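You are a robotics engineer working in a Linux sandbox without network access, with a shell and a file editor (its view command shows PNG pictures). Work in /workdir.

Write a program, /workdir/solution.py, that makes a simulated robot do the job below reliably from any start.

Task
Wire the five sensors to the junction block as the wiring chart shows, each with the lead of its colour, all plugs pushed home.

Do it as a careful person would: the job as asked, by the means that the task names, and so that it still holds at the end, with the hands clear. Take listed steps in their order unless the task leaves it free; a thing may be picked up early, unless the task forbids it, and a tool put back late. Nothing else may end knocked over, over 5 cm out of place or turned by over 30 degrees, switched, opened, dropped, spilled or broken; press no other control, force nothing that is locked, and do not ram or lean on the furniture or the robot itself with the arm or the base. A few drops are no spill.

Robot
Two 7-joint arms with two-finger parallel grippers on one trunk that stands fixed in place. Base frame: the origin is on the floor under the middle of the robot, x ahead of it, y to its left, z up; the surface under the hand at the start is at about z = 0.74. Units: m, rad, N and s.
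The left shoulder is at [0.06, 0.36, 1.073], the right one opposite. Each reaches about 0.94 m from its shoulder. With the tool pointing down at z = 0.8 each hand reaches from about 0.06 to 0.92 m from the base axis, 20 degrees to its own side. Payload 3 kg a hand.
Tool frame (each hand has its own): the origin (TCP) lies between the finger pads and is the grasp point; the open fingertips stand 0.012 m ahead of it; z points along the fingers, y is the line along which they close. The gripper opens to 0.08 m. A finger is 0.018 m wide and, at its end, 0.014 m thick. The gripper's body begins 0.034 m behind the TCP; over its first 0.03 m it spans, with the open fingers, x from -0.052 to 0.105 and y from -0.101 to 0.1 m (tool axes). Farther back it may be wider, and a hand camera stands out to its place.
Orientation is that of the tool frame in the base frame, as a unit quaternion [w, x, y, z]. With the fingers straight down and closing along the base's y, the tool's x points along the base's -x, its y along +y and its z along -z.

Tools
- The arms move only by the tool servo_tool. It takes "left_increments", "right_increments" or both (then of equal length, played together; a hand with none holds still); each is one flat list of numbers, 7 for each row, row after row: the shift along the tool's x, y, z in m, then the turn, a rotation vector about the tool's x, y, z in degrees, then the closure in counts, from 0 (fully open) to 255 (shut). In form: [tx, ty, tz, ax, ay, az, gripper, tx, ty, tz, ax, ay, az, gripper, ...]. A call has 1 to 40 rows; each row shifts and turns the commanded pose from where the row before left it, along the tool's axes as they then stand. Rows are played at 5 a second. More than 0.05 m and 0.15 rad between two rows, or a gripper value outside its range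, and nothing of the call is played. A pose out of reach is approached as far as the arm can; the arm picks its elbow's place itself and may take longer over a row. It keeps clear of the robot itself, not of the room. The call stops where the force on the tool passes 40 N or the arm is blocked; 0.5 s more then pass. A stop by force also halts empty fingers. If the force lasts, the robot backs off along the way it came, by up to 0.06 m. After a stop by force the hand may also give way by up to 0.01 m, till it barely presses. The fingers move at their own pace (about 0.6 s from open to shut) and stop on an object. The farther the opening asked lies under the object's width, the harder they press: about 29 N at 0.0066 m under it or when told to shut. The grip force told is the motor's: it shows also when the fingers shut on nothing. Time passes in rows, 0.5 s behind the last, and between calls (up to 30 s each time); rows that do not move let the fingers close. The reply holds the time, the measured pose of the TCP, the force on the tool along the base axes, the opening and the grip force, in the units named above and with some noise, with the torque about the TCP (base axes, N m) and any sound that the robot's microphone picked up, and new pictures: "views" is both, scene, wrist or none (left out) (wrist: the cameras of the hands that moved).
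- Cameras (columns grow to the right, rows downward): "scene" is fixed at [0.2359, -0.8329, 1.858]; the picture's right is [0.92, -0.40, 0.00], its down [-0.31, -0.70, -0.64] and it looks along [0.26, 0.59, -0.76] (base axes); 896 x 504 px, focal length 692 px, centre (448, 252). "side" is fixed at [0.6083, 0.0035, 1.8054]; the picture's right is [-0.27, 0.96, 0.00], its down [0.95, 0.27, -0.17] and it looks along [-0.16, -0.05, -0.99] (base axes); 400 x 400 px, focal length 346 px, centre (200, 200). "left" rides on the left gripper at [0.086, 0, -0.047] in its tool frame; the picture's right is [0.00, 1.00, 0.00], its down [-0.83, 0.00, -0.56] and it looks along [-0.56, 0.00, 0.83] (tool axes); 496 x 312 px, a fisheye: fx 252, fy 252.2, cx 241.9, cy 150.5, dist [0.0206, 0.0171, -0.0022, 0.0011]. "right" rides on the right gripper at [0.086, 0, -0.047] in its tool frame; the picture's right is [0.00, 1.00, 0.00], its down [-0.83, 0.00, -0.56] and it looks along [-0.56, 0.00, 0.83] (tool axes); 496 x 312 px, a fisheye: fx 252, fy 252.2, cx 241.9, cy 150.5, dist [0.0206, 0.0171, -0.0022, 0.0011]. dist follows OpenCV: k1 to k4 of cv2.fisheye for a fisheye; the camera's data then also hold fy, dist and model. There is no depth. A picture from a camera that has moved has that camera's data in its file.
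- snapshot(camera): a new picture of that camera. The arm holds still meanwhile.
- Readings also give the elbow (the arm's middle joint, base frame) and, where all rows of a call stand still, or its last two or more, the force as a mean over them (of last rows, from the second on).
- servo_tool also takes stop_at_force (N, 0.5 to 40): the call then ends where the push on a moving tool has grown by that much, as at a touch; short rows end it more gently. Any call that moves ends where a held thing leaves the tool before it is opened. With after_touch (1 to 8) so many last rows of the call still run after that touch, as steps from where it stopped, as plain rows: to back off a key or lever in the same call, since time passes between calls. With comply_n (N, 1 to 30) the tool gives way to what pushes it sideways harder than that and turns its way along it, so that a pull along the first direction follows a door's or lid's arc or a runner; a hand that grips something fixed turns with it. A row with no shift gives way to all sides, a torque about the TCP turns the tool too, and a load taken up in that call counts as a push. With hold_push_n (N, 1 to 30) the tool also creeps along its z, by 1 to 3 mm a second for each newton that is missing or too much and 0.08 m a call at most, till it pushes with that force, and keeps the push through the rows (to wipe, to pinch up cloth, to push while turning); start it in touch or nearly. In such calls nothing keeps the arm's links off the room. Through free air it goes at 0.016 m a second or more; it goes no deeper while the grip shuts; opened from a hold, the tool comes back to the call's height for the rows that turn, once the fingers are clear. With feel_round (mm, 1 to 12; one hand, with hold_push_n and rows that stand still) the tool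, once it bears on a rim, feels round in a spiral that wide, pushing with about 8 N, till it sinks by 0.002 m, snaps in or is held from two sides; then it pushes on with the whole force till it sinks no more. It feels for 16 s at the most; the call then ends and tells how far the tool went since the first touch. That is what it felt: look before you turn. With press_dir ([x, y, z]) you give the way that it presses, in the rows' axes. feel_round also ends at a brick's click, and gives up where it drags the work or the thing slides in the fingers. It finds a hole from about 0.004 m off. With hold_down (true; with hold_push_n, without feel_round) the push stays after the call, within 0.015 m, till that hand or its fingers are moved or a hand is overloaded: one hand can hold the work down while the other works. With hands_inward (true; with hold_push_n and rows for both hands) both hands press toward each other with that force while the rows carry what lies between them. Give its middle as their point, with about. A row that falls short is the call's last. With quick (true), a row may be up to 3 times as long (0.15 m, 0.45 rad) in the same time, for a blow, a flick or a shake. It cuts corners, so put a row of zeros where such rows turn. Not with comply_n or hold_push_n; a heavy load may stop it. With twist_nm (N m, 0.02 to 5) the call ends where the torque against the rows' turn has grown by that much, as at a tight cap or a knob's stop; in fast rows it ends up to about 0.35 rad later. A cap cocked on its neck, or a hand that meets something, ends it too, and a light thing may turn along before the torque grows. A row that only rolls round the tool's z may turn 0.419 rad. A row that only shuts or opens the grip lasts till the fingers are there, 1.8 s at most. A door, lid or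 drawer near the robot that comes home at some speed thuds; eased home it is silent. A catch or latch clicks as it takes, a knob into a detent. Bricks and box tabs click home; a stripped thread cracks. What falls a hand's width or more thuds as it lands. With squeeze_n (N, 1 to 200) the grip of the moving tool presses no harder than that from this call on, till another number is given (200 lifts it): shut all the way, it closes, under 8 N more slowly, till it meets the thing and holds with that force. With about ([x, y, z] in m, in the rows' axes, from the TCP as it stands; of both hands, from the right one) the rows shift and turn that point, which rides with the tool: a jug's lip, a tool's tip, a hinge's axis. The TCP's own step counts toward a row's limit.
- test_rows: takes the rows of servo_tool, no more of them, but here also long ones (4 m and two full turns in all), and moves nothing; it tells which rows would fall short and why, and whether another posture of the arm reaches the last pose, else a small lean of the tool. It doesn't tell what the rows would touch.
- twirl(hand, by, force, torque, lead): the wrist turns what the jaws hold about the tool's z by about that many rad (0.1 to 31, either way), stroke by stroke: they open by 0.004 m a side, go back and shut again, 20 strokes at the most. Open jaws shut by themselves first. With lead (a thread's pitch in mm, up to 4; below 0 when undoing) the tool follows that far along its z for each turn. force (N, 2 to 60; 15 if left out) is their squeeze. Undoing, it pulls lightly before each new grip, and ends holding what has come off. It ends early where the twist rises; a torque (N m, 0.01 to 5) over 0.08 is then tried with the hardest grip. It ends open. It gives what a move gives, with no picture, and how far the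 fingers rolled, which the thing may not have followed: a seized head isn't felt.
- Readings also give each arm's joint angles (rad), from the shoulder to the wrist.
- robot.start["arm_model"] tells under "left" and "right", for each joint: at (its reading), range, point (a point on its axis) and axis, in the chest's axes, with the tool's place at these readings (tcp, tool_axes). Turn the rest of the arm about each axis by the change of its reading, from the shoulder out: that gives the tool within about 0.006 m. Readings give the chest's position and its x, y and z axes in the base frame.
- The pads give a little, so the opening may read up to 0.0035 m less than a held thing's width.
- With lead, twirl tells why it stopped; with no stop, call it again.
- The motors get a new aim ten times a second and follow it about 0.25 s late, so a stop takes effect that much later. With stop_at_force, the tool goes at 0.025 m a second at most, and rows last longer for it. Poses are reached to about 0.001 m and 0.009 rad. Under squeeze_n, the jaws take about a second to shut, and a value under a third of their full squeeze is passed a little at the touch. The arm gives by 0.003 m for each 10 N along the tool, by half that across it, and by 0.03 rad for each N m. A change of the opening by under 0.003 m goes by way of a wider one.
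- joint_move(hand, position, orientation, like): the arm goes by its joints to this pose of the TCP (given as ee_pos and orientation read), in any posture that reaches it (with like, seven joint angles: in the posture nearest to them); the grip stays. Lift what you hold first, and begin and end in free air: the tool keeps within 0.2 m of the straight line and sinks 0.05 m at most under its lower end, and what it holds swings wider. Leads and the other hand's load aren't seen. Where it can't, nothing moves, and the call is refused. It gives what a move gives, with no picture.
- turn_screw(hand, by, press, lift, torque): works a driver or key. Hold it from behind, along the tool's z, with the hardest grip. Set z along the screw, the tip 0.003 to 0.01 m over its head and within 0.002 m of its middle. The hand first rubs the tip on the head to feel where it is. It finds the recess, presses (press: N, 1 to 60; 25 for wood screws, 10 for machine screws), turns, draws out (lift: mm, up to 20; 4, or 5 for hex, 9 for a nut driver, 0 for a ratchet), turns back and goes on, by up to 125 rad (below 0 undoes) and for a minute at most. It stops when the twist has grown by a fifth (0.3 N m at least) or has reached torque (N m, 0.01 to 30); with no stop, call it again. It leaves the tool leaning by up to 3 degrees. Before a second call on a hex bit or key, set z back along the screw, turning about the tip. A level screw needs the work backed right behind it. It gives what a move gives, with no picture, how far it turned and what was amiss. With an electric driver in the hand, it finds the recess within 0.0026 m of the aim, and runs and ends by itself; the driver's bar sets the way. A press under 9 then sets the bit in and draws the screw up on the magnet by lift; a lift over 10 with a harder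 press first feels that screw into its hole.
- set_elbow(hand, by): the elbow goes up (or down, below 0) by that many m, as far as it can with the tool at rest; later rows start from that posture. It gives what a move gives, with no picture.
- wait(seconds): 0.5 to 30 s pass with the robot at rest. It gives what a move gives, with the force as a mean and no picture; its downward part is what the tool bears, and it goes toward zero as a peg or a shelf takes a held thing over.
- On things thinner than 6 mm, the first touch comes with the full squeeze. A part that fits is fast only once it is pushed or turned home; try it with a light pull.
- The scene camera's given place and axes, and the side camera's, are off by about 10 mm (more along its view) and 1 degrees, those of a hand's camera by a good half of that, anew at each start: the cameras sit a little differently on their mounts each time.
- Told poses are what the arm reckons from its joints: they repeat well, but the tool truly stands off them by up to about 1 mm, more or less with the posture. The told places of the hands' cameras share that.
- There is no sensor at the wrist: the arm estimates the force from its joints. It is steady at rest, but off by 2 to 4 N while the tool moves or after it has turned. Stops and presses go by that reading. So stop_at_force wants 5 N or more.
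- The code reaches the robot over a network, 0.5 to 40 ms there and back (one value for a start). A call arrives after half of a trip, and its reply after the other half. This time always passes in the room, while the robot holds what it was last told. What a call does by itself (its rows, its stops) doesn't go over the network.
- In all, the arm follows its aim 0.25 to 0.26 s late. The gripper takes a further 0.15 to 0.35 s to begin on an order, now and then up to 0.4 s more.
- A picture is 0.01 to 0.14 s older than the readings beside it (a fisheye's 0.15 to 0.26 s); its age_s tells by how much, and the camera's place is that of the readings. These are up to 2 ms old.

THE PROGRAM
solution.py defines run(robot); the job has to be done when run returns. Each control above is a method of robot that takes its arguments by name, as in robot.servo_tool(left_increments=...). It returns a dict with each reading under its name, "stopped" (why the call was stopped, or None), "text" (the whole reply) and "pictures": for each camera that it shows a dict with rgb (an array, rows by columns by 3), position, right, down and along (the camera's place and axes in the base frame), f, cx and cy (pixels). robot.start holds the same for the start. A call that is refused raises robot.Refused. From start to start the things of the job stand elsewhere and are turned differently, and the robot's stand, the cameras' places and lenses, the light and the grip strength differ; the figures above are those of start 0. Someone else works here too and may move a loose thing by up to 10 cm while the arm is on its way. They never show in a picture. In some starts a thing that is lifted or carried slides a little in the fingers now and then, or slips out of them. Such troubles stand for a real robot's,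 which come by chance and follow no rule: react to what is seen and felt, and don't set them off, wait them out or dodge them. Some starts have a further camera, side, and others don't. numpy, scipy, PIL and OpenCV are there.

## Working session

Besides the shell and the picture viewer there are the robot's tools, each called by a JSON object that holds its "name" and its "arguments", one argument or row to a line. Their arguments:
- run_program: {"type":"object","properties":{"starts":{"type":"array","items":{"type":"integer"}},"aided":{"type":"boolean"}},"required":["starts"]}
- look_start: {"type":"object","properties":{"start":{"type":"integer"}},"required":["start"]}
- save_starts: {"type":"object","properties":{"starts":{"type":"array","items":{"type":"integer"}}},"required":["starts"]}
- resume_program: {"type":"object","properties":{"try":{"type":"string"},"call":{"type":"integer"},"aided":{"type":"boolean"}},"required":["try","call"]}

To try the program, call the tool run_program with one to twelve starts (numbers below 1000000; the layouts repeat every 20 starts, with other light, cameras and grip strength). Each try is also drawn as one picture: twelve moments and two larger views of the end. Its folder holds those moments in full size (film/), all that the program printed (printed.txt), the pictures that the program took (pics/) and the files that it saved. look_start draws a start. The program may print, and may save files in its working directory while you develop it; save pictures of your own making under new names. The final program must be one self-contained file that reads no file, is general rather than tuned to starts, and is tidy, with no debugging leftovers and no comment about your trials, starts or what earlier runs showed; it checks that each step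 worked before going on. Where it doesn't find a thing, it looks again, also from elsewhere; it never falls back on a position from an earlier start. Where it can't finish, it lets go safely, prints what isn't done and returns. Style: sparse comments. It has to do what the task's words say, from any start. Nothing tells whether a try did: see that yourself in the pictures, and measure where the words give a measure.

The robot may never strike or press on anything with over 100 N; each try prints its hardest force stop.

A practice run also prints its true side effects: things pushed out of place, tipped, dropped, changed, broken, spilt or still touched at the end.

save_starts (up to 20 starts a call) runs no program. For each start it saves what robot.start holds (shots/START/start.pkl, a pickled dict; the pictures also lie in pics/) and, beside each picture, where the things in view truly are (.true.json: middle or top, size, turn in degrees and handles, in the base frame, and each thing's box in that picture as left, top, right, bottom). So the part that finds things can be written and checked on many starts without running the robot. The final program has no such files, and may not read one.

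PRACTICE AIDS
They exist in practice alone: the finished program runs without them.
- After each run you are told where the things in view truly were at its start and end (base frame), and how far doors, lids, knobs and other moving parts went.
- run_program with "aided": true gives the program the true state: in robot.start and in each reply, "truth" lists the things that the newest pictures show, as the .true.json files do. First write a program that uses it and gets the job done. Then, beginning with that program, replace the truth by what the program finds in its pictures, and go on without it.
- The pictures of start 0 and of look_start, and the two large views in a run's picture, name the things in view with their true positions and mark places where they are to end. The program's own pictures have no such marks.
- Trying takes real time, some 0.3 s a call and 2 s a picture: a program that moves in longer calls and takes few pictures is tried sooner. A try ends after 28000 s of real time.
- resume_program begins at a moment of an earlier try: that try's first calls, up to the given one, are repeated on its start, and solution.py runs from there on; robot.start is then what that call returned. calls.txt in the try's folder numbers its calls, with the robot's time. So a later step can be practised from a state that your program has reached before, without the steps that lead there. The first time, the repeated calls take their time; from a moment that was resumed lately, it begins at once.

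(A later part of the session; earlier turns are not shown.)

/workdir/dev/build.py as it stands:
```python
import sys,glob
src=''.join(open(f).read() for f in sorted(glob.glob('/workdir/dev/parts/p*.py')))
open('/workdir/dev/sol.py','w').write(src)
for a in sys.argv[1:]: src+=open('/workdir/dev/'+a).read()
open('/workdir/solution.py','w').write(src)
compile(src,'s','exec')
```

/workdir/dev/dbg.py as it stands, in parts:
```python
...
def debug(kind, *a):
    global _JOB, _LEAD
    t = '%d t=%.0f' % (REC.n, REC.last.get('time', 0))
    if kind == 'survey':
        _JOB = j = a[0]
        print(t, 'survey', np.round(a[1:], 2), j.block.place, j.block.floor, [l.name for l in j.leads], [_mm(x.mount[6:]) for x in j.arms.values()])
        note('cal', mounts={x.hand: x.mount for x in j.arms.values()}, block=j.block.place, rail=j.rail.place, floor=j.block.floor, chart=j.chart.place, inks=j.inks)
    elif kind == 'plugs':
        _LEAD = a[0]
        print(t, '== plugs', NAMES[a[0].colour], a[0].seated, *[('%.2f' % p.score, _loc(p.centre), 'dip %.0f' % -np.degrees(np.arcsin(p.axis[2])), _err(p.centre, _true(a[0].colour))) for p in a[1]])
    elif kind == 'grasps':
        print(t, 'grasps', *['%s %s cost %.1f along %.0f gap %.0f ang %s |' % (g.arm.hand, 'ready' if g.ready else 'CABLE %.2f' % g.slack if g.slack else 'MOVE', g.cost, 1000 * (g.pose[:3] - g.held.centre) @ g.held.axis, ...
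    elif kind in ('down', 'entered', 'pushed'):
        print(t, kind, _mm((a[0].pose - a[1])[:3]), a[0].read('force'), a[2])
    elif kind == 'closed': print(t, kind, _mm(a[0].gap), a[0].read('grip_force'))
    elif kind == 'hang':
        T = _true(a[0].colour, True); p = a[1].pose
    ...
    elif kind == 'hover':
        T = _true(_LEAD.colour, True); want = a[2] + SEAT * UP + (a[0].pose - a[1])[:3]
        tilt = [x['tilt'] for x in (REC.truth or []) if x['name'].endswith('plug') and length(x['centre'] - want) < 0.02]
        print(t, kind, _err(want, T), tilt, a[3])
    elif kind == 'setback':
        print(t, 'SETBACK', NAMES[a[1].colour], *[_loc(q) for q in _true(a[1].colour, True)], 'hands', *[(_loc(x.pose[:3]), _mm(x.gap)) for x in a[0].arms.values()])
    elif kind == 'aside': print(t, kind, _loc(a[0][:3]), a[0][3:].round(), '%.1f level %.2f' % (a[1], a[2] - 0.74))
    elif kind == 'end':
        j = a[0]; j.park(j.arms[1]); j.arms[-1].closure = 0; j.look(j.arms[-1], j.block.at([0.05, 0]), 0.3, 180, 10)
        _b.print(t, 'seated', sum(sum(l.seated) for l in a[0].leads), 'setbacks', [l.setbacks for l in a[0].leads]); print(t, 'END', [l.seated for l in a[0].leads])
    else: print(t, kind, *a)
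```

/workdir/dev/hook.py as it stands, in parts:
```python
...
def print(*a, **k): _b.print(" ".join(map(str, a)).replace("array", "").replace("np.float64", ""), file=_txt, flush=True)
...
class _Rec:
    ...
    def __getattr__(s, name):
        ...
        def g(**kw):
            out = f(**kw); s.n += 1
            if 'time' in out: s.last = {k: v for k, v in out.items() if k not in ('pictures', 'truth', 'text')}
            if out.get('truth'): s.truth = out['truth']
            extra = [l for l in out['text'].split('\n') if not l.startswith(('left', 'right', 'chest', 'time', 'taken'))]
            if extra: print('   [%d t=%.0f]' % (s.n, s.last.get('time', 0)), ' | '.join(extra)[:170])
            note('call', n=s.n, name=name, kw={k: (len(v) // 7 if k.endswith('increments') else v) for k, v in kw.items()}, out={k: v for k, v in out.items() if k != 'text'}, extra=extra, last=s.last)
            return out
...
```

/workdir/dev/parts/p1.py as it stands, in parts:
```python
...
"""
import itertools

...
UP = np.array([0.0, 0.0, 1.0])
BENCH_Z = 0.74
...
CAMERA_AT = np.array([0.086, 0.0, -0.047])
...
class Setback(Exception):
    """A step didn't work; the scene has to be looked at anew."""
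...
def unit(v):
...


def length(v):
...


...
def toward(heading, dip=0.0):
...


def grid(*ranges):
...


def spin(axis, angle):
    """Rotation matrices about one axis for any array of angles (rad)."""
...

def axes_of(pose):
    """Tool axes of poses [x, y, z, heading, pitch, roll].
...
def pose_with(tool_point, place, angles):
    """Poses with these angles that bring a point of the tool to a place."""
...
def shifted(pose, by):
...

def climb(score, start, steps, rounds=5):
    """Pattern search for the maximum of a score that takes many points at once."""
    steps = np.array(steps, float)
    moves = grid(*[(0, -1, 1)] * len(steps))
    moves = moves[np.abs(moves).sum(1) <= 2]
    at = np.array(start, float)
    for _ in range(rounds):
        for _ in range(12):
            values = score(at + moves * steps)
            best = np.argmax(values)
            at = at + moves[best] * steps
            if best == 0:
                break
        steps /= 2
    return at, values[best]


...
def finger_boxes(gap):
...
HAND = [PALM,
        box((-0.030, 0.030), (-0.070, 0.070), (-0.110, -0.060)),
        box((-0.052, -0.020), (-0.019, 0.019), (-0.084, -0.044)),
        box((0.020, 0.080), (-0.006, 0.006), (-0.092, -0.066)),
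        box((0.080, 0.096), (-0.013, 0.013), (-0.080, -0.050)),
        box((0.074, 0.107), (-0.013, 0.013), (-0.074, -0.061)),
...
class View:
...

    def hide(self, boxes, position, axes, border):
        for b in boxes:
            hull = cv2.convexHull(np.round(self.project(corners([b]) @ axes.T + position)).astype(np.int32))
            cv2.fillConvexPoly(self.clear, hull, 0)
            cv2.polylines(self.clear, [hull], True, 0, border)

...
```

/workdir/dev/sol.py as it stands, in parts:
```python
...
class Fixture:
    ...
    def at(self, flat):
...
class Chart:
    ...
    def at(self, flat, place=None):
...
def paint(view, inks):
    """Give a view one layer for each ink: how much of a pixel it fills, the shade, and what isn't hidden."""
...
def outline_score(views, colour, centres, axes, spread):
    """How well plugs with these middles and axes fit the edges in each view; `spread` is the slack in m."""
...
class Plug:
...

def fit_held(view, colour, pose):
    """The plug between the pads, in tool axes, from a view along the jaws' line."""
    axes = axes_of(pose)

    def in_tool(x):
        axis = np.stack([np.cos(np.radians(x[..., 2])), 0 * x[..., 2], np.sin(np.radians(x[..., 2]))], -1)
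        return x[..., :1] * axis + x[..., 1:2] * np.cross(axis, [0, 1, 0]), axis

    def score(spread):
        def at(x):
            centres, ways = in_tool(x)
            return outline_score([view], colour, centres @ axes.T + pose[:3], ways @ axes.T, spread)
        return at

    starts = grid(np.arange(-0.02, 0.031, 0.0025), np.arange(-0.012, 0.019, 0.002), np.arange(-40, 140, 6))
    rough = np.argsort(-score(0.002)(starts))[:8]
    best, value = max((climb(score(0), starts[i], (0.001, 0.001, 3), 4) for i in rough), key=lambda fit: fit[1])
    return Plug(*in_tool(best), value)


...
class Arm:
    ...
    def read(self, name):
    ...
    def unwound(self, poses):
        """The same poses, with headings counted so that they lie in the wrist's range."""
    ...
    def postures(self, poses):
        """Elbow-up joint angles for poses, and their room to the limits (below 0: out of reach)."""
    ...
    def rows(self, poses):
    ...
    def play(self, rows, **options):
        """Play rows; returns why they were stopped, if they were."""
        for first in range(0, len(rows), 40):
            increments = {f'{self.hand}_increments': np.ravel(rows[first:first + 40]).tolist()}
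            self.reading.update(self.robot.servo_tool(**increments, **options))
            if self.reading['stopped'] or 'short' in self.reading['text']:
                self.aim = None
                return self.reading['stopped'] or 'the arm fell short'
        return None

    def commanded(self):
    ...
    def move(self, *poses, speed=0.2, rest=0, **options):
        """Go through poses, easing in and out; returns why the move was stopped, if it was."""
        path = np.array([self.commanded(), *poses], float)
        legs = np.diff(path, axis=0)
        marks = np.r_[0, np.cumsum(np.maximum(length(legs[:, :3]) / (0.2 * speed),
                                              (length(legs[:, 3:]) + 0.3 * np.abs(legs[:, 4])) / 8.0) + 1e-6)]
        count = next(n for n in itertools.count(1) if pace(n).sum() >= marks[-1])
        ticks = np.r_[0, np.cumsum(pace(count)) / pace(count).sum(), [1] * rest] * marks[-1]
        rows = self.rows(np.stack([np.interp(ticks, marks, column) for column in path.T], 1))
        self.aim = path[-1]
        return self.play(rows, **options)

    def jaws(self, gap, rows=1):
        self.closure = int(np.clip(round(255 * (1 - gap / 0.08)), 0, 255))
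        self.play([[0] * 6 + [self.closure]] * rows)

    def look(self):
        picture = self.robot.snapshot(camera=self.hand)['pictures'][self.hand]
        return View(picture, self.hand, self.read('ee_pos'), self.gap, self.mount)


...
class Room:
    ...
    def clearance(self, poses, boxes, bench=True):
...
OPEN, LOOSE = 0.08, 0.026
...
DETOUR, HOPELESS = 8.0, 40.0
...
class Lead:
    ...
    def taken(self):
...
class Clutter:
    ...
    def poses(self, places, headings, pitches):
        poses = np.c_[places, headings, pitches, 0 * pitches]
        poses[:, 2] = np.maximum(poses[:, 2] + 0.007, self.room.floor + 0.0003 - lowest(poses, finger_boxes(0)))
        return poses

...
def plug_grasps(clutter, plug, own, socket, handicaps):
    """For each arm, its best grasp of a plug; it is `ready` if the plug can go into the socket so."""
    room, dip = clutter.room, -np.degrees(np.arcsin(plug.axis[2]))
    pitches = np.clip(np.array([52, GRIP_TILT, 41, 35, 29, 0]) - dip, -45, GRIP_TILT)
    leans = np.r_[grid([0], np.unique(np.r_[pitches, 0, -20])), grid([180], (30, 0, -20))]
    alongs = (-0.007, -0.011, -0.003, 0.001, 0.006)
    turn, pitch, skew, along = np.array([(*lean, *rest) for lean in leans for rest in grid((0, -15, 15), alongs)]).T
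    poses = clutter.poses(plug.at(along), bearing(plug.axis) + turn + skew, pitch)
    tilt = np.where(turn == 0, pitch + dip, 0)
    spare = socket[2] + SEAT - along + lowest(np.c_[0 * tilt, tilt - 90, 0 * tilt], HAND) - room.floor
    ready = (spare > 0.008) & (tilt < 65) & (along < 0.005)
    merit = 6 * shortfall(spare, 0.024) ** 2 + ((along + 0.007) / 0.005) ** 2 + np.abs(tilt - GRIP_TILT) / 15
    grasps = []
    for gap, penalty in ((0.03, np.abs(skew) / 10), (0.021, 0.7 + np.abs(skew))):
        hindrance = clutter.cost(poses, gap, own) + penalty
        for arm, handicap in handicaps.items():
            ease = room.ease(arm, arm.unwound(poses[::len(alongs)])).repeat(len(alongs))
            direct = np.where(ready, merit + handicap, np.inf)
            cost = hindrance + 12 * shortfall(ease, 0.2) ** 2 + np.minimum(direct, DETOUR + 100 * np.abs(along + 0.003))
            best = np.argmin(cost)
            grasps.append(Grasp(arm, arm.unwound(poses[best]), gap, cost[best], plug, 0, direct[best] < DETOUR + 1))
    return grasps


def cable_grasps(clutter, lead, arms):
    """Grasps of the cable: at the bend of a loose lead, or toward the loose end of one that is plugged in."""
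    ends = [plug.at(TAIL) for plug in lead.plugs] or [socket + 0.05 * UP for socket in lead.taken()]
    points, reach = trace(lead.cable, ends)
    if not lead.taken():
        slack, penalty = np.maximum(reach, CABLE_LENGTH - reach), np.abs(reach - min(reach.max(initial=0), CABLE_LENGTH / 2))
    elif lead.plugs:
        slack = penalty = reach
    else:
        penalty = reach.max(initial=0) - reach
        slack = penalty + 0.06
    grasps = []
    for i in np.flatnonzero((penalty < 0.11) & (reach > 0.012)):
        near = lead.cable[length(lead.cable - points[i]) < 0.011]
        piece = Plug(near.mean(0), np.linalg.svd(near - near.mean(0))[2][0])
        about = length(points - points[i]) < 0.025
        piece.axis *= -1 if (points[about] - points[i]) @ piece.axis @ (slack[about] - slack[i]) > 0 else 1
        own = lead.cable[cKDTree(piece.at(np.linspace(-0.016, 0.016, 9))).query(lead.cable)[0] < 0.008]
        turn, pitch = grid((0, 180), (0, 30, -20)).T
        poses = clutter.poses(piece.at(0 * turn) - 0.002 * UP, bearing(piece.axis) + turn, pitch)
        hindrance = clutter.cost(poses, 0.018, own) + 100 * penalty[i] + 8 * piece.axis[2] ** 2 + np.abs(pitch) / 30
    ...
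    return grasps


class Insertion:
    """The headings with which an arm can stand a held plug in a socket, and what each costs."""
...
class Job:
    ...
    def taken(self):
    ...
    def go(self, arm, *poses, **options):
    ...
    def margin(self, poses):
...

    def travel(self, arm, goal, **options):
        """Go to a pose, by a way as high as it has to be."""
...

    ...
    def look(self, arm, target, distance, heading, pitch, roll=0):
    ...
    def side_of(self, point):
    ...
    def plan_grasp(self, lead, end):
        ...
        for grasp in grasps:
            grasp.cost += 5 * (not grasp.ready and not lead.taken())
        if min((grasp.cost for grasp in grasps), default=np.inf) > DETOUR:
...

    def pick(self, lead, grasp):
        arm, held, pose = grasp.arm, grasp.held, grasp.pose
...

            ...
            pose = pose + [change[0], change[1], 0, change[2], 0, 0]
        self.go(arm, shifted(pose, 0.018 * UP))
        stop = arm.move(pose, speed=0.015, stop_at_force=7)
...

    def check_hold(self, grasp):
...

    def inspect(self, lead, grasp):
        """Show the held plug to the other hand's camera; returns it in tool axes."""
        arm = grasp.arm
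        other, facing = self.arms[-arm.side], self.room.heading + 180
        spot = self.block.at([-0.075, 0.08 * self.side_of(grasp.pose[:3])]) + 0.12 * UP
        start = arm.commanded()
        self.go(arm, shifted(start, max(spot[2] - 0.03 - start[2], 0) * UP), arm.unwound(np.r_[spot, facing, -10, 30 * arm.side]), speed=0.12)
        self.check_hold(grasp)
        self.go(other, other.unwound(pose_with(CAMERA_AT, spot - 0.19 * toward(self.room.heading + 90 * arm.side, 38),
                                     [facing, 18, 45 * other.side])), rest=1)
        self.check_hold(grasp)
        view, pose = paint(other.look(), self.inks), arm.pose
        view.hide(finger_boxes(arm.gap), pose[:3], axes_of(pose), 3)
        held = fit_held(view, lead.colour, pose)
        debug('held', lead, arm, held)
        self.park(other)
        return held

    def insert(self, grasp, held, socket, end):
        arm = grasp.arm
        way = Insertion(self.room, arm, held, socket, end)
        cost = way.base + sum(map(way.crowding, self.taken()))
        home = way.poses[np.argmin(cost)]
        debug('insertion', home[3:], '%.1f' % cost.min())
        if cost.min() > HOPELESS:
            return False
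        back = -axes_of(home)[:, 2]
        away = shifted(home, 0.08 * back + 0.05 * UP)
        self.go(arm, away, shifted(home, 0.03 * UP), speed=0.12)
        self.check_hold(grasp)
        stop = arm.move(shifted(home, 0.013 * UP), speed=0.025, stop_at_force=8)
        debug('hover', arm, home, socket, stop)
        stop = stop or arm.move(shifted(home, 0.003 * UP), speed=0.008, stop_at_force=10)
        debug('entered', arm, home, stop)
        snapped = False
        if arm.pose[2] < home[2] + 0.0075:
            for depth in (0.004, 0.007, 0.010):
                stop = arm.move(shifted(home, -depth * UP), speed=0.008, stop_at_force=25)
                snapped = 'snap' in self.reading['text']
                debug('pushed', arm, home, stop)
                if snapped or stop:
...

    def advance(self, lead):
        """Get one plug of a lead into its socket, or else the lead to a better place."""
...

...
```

View /workdir/v/a.png

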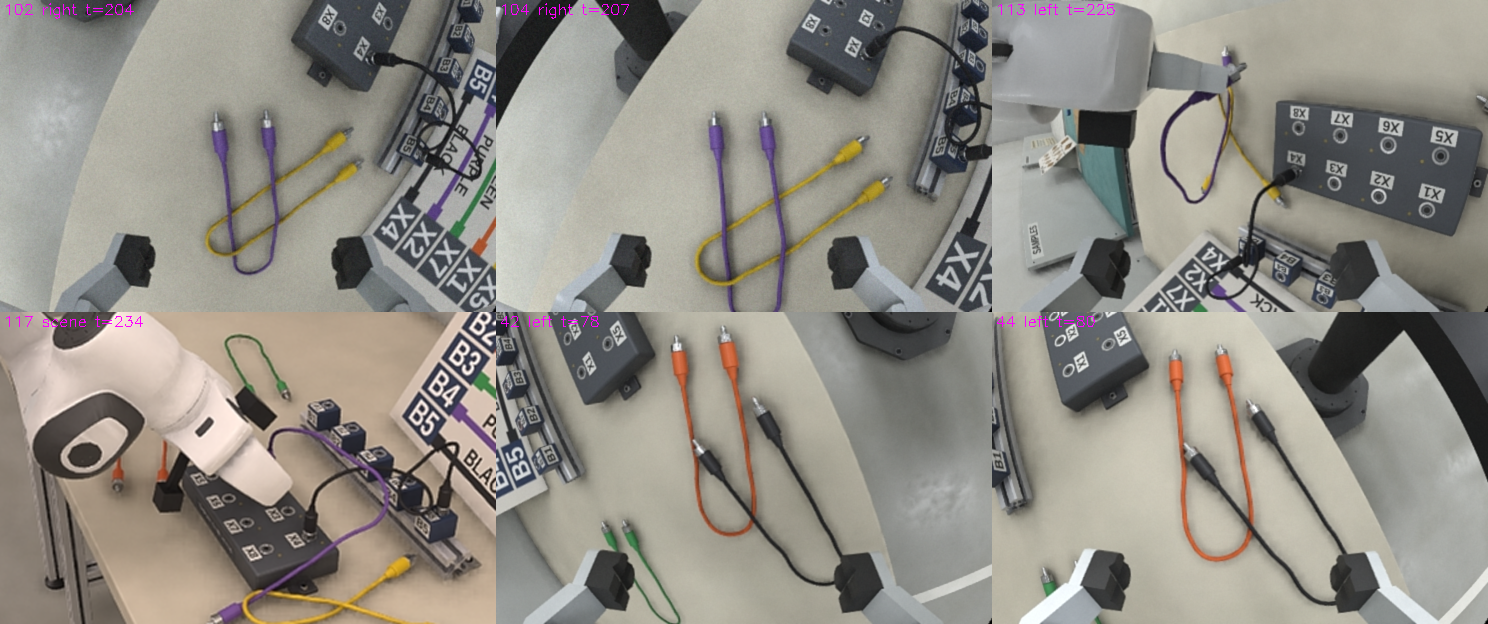

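```bash
cd /workdir/dev; python3 - <<'E'
import re
def sub(f,a,b):
    s=open(f).read(); assert s.count(a)==1,(f,a,s.count(a)); open(f,'w').write(s.replace(a,b))
def cut(f,a,z,b):
    s=open(f).read(); i=s.index(a); k=s.index(z,i) if z else len(s); open(f,'w').write(s[:i]+b+s[k:])
open('ed.py','w').write('''def sub(f,a,b):
    f=f if '.' in f else '/workdir/dev/parts/%s.py'%f
    s=open(f).read(); assert s.count(a)==1,(f,a,s.count(a)); open(f,'w').write(s.replace(a,b))
def cut(f,a,z,b):
    f=f if '.' in f else '/workdir/dev/parts/%s.py'%f
    s=open(f).read(); assert s.count(a)==1,(f,a,s.count(a)); i=s.index(a); k=s.index(z,i+1) if z else len(s); open(f,'w').write(s[:i]+b+s[k:])
''')
from ed import *
sub('p1','''def climb(''','''def way_through(poses, count):
    """So many poses on each leg of a way; the wrist keeps to a straight line while the hand turns."""
    def counted(rows, sign):
        lean = (rows[:, 4] + 1j * rows[:, 5]) * np.exp(sign * 1j * np.radians(rows[:, 3]))
        return np.c_[rows[:, :4], lean.real, lean.imag]
    stops = counted(np.array(poses, float), 1)
    legs = [np.linspace(a, b, count, endpoint=False) for a, b in zip(stops, stops[1:])]
    return counted(np.concatenate(legs + [stops[-1:]]), -1)


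def climb(''')
sub('p1','''    def hide(self''','''    def refer_to(self, pose):
        """From now on, points are given in the axes of a tool that had this pose."""
        self.position, self.axes = (self.position - pose[:3]) @ axes_of(pose), axes_of(pose).T @ self.axes

    def hide(self''')
cut('p3','def fit_held',None,'''def fit_held(views, colour):
    """The plug between the pads, from views that refer to the tool's axes."""
    def in_tool(x):
        axis = np.stack([np.cos(np.radians(x[..., 2])), 0 * x[..., 2], np.sin(np.radians(x[..., 2]))], -1)
        return x[..., :1] * axis + x[..., 1:2] * np.cross(axis, [0, 1, 0]), axis

    def score(x, spread=0.0):
        return outline_score(views, colour, *in_tool(x), spread)

    starts = grid(np.arange(-0.02, 0.031, 0.0025), np.arange(-0.012, 0.019, 0.002), np.arange(-40, 140, 6))
    rough = np.argsort(-score(starts, 0.002))[:8]
    best, value = max((climb(score, starts[i], (0.001, 0.001, 3), 4) for i in rough), key=lambda fit: fit[1])
    return Plug(*in_tool(best), value)


''')
sub('p4',"'short' in self.reading['text']","'out of reach' in self.reading['text']")
cut('p4',"        path = np.array([self.commanded()","        count = next",'''        path = way_through([self.commanded(), *poses], 40)
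        steps = self.rows(path)
        marks = np.r_[0, np.cumsum(np.maximum(length(steps[:, :3]) / (0.2 * speed), length(steps[:, 3:6]) / 8) + 1e-7)]
''')
sub('p4','''    def jaws(''','''    def straighten(self):
        """Bring the elbow back to its usual place; only where there is free air all round."""
        wanted = self.postures(self.pose)[0][0]
        if np.abs(wanted - self.read('joint angles')).max() > 0.4:
            self.swing(self.pose)

    def swing(self, pose):
        turn = np.roll(Rotation.from_matrix(axes_of(pose)).as_quat(), 1)
        self.aim = None
        with contextlib.suppress(self.robot.Refused):
            self.reading.update(self.robot.joint_move(
                hand=self.hand, position=(pose[:3] - self.mount[6:]).tolist(), orientation=turn.tolist(),
                like=self.postures(pose)[0][0].tolist()))

    def jaws(''')
sub('p1','import itertools','import contextlib\nimport itertools')
sub('p6','poses[:, 2] + 0.007, self','poses[:, 2] + 0.003, self')
sub('p6','piece.at(0 * turn) - 0.002 * UP','piece.at(0 * turn) + 0.002 * UP')
sub('p6','''    room, dip = clutter.room, -np.degrees(np.arcsin(plug.axis[2]))''','''    room, dip = clutter.room, -0.8 * np.degrees(np.arcsin(plug.axis[2]))''')
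cut('p7','    def travel(','    def look(','''    def route(self, arm, goal):
        """A way to a pose that is as high as it has to be."""
        start, goal = arm.commanded(), arm.unwound(goal)
        way = []
        for lift in np.arange(0, 0.3, 0.03) if self.room else ():
            level = min(start[2], goal[2]) + lift
            way = [shifted(pose, max(level - pose[2], 0) * UP) for pose in (start, goal)]
            if self.margin(way_through(way, 16)).min() > 0.02:
                break
        return way + [goal]

    def travel(self, arm, goal, **options):
        if arm.move(*self.route(arm, goal), **options):
            self.park(arm)
            self.go(arm, *self.route(arm, goal), **options)

    def park(self, arm):
        rest = np.array([0.33, 0.64 * arm.side, 1.08, 180, 0, 0])
        if length(arm.commanded()[:3] - rest[:3]) < 0.01:
            return
        for _ in range(3):
            if not arm.move(*self.route(arm, rest)):
                return arm.straighten()
            pose = arm.pose
            arm.move(shifted(pose * [1, 1, 1, 1, 0.6, 0.6], 0.04 * UP + 0.03 * unit(rest[:3] - pose[:3])))
        if arm.pose[2] > BENCH_Z + 0.2:
            arm.swing(rest)

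''')
cut('p7','    def pick(','        self.go(arm, shifted(pose, 0.018','''    def follow(self, lead, grasp):
        """Look at the plug from just above it, and move the grasp along if it has shifted a little."""
        view, plug, pose = paint(grasp.arm.look(), self.inks), grasp.held, grasp.pose

        def moved(x):
            return plug.centre + x * [1, 1, 0], spin(UP, np.radians(x[..., 2])) @ plug.axis

        def score(x, spread=0.001):
            return outline_score([view], lead.colour, *moved(x), spread) - 3 * length(x[:, :2])

        changes = grid(*[np.arange(-0.014, 0.015, 0.002)] * 2, np.arange(-24, 25, 6))
        change, value = climb(score, changes[np.argmax(score(changes, 0.002))], (0.001, 0.001, 2), 3)
        debug('recheck', change, '%.2f' % value)
        grasp.held = Plug(*moved(change), plug.score)
        place = grasp.held.centre + spin(UP, np.radians(change[2])) @ (pose[:3] - plug.centre)
        grasp.pose = np.r_[place, pose[3] + change[2], pose[4:]]
        before, after = self.room.clearance(np.array([pose, grasp.pose]), HAND + finger_boxes(grasp.gap), bench=False)
        if value < 0.55 * plug.score or after < min(before - 0.002, 0.002):
            raise Setback(f'lead {lead.name} has moved')

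    def pick(self, lead, grasp):
        arm = grasp.arm
        self.park(self.arms[-arm.side])
        arm.closure = round(255 * (1 - grasp.gap / OPEN))
        self.travel(arm, shifted(grasp.pose, 0.04 * UP), rest=1)
        if not grasp.slack:
            self.follow(lead, grasp)
        pose = grasp.pose
''')
cut('p7','    def inspect(','    def advance(','''    def inspect(self, lead, grasp):
        """Show the held plug to both hands' cameras; returns it in tool axes."""
        arm = grasp.arm
        other, facing, start = self.arms[-arm.side], self.room.heading + 180, arm.commanded()
        if lead.taken():
            spot = lead.taken()[0] - 0.06 * self.block.ahead + 0.22 * UP
        else:
            spot = self.block.at([-0.075, 0.08 * self.side_of(grasp.pose[:3])]) + 0.12 * UP
        poses = arm.unwound([[*spot, facing + turn * arm.side, -10, roll * arm.side] for turn, roll in ((-15, 32), (18, 24))])
        self.go(arm, shifted(start, max(self.room.floor + 0.13 - start[2], 0) * UP), poses[0], speed=0.12)
        self.check_hold(grasp)
        self.travel(other, pose_with(CAMERA_AT, spot - 0.19 * toward(self.room.heading + 90 * arm.side, 38),
                                     [facing, 18, 45 * other.side]))
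        views = []
        for pose in poses:
            arm.move(pose, rest=1)
            self.check_hold(grasp)
            views += [paint(one.look(), self.inks) for one in (arm, other)]
            views[-1].hide(finger_boxes(arm.gap), arm.pose[:3], axes_of(arm.pose), 3)
            for view in views[-2:]:
                view.refer_to(arm.pose)
        held = fit_held(views, lead.colour)
        debug('held', lead, arm, held)
        self.park(other)
        return held

    def insert(self, grasp, held, socket, end):
        arm = grasp.arm
        way = Insertion(self.room, arm, held, socket, end)
        cost = way.base + sum(map(way.crowding, self.taken()))
        home = way.poses[np.argmin(cost)]
        debug('insertion', home[3:].round(), '%.1f' % cost.min())
        if cost.min() > HOPELESS:
            return False
        back = -axes_of(home)[:, 2]
        away = shifted(home, 0.08 * back + 0.05 * UP)
        self.go(arm, away, shifted(home, 0.03 * UP), speed=0.12)
        self.check_hold(grasp)
        stop = arm.move(shifted(home, 0.011 * UP), speed=0.025, stop_at_force=8)
        debug('hover', arm, home, socket, stop)
        arm.play([[0] * 6 + [arm.closure]] * 5, hold_push_n=18, feel_round=4, press_dir=held.axis.tolist())
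        arm.aim = None
        snapped = 'snap' in self.reading['text']
        debug('pushed', arm, home, stop)
        if not snapped:
            self.go(arm, shifted(home, 0.03 * UP), away, speed=0.08)
            return False
        self.go(arm, np.r_[home[:2], arm.pose[2], home[3:]], speed=0.03)
        arm.jaws(LOOSE, 2)
        self.go(arm, shifted(home, 0.05 * back + 0.003 * UP), away, speed=0.08)
        return True

''')
sub('p7','''            grasp.cost += 5 * (not grasp.ready and not lead.taken())''','''            if not lead.taken():
                grasp.cost += 5 * (not grasp.ready) + 1.5 * (grasp.arm.side != self.side_of(grasp.pose[:3]))''')
sub('hook.py',"if not l.startswith(('left', 'right', 'chest', 'time', 'taken'))","if not l.startswith(('left_', 'right_', 'chest', 'time', 'taken'))")
sub('hook.py',"' | '.join(extra)[:170]","' | '.join(extra).replace('out of reach, approached as far as the arm can', 'SHORT')[:260]")
cut('dbg.py',"        j = a[0]; j.park(j.arms[1])","    else: print(t, kind",'''        j = a[0]
        with contextlib.suppress(Setback):
            j.park(j.arms[1]); j.arms[-1].closure = 0; j.look(j.arms[-1], j.block.at([0.05, 0]), 0.3, 180, 10)
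        _b.print(t, 'seated', sum(sum(l.seated) for l in a[0].leads), 'tries', [l.tries for l in a[0].leads]); print(t, 'END', [l.seated for l in a[0].leads])
''')
E
python3 build.py hook.py dbg.py
```

```text
(no output)
```

{"name": "run_program", "arguments": {
  "starts": [1],
  "aided": true
}}

```text
start 1: the program ran to its end; ended at 1170 s after 591 calls; force stops 0; side effects: none; picture: runs/012_start1/film.png
truly, at the start (base frame, m): yellow lead middle [0.635, -0.322, 0.744]; yellow plug middle [0.666, -0.212, 0.747], turned -27.0 degrees; yellow plug middle [0.709, -0.235, 0.747], turned -30.0 degrees; orange lead middle [0.552, 0.188, 0.743]; orange plug middle [0.489, 0.095, 0.747], turned -14.0 degrees; orange plug middle [0.534, 0.075, 0.747], turned -20.0 degrees; green lead middle [0.772, 0.322, 0.743]; green plug middle [0.724, 0.218, 0.747], turned 164.0 degrees; green plug middle [0.771, 0.207, 0.747], turned 154.0 degrees; purple lead middle [0.627, -0.348, 0.746]; purple plug middle [0.54, -0.27, 0.748], turned 3.0 degrees; purple plug middle [0.583, -0.245, 0.747], turned 25.0 degrees; black lead middle [0.51, 0.279, 0.744]; black plug middle [0.488, 0.165, 0.747], turned -179.0 degrees; black plug middle [0.556, 0.172, 0.747], turned -124.0 degrees; wiring chart middle [0.94, -0.129, 0.873], turned -98.0 degrees
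truly, at the end (base frame, m): yellow lead middle [0.667, 0.064, 0.871]; yellow plug middle [0.583, 0.023, 0.788], turned 41.0 degrees; yellow plug middle [0.762, 0.07, 0.813], turned -149.0 degrees; orange lead middle [0.794, 0.078, 0.808]; orange plug middle [0.762, 0.01, 0.813], turned -130.0 degrees; orange plug middle [0.688, 0.082, 0.752], turned -140.0 degrees; green lead middle [0.688, -0.115, 0.848]; green plug middle [0.762, -0.05, 0.813], turned 3.0 degrees; green plug middle [0.583, -0.074, 0.787], turned 173.0 degrees; purple lead middle [0.743, -0.049, 0.867]; purple plug middle [0.762, -0.11, 0.813], turned -10.0 degrees; purple plug middle [0.632, -0.026, 0.787], turned -6.0 degrees; black lead middle [0.728, -0.131, 0.822]; black plug middle [0.632, -0.122, 0.787], turned 168.0 degrees; black plug middle [0.762, -0.17, 0.813], turned 5.0 degrees
585 t=1152 seated 10 tries [8, 4, 3, 2, 3]
```

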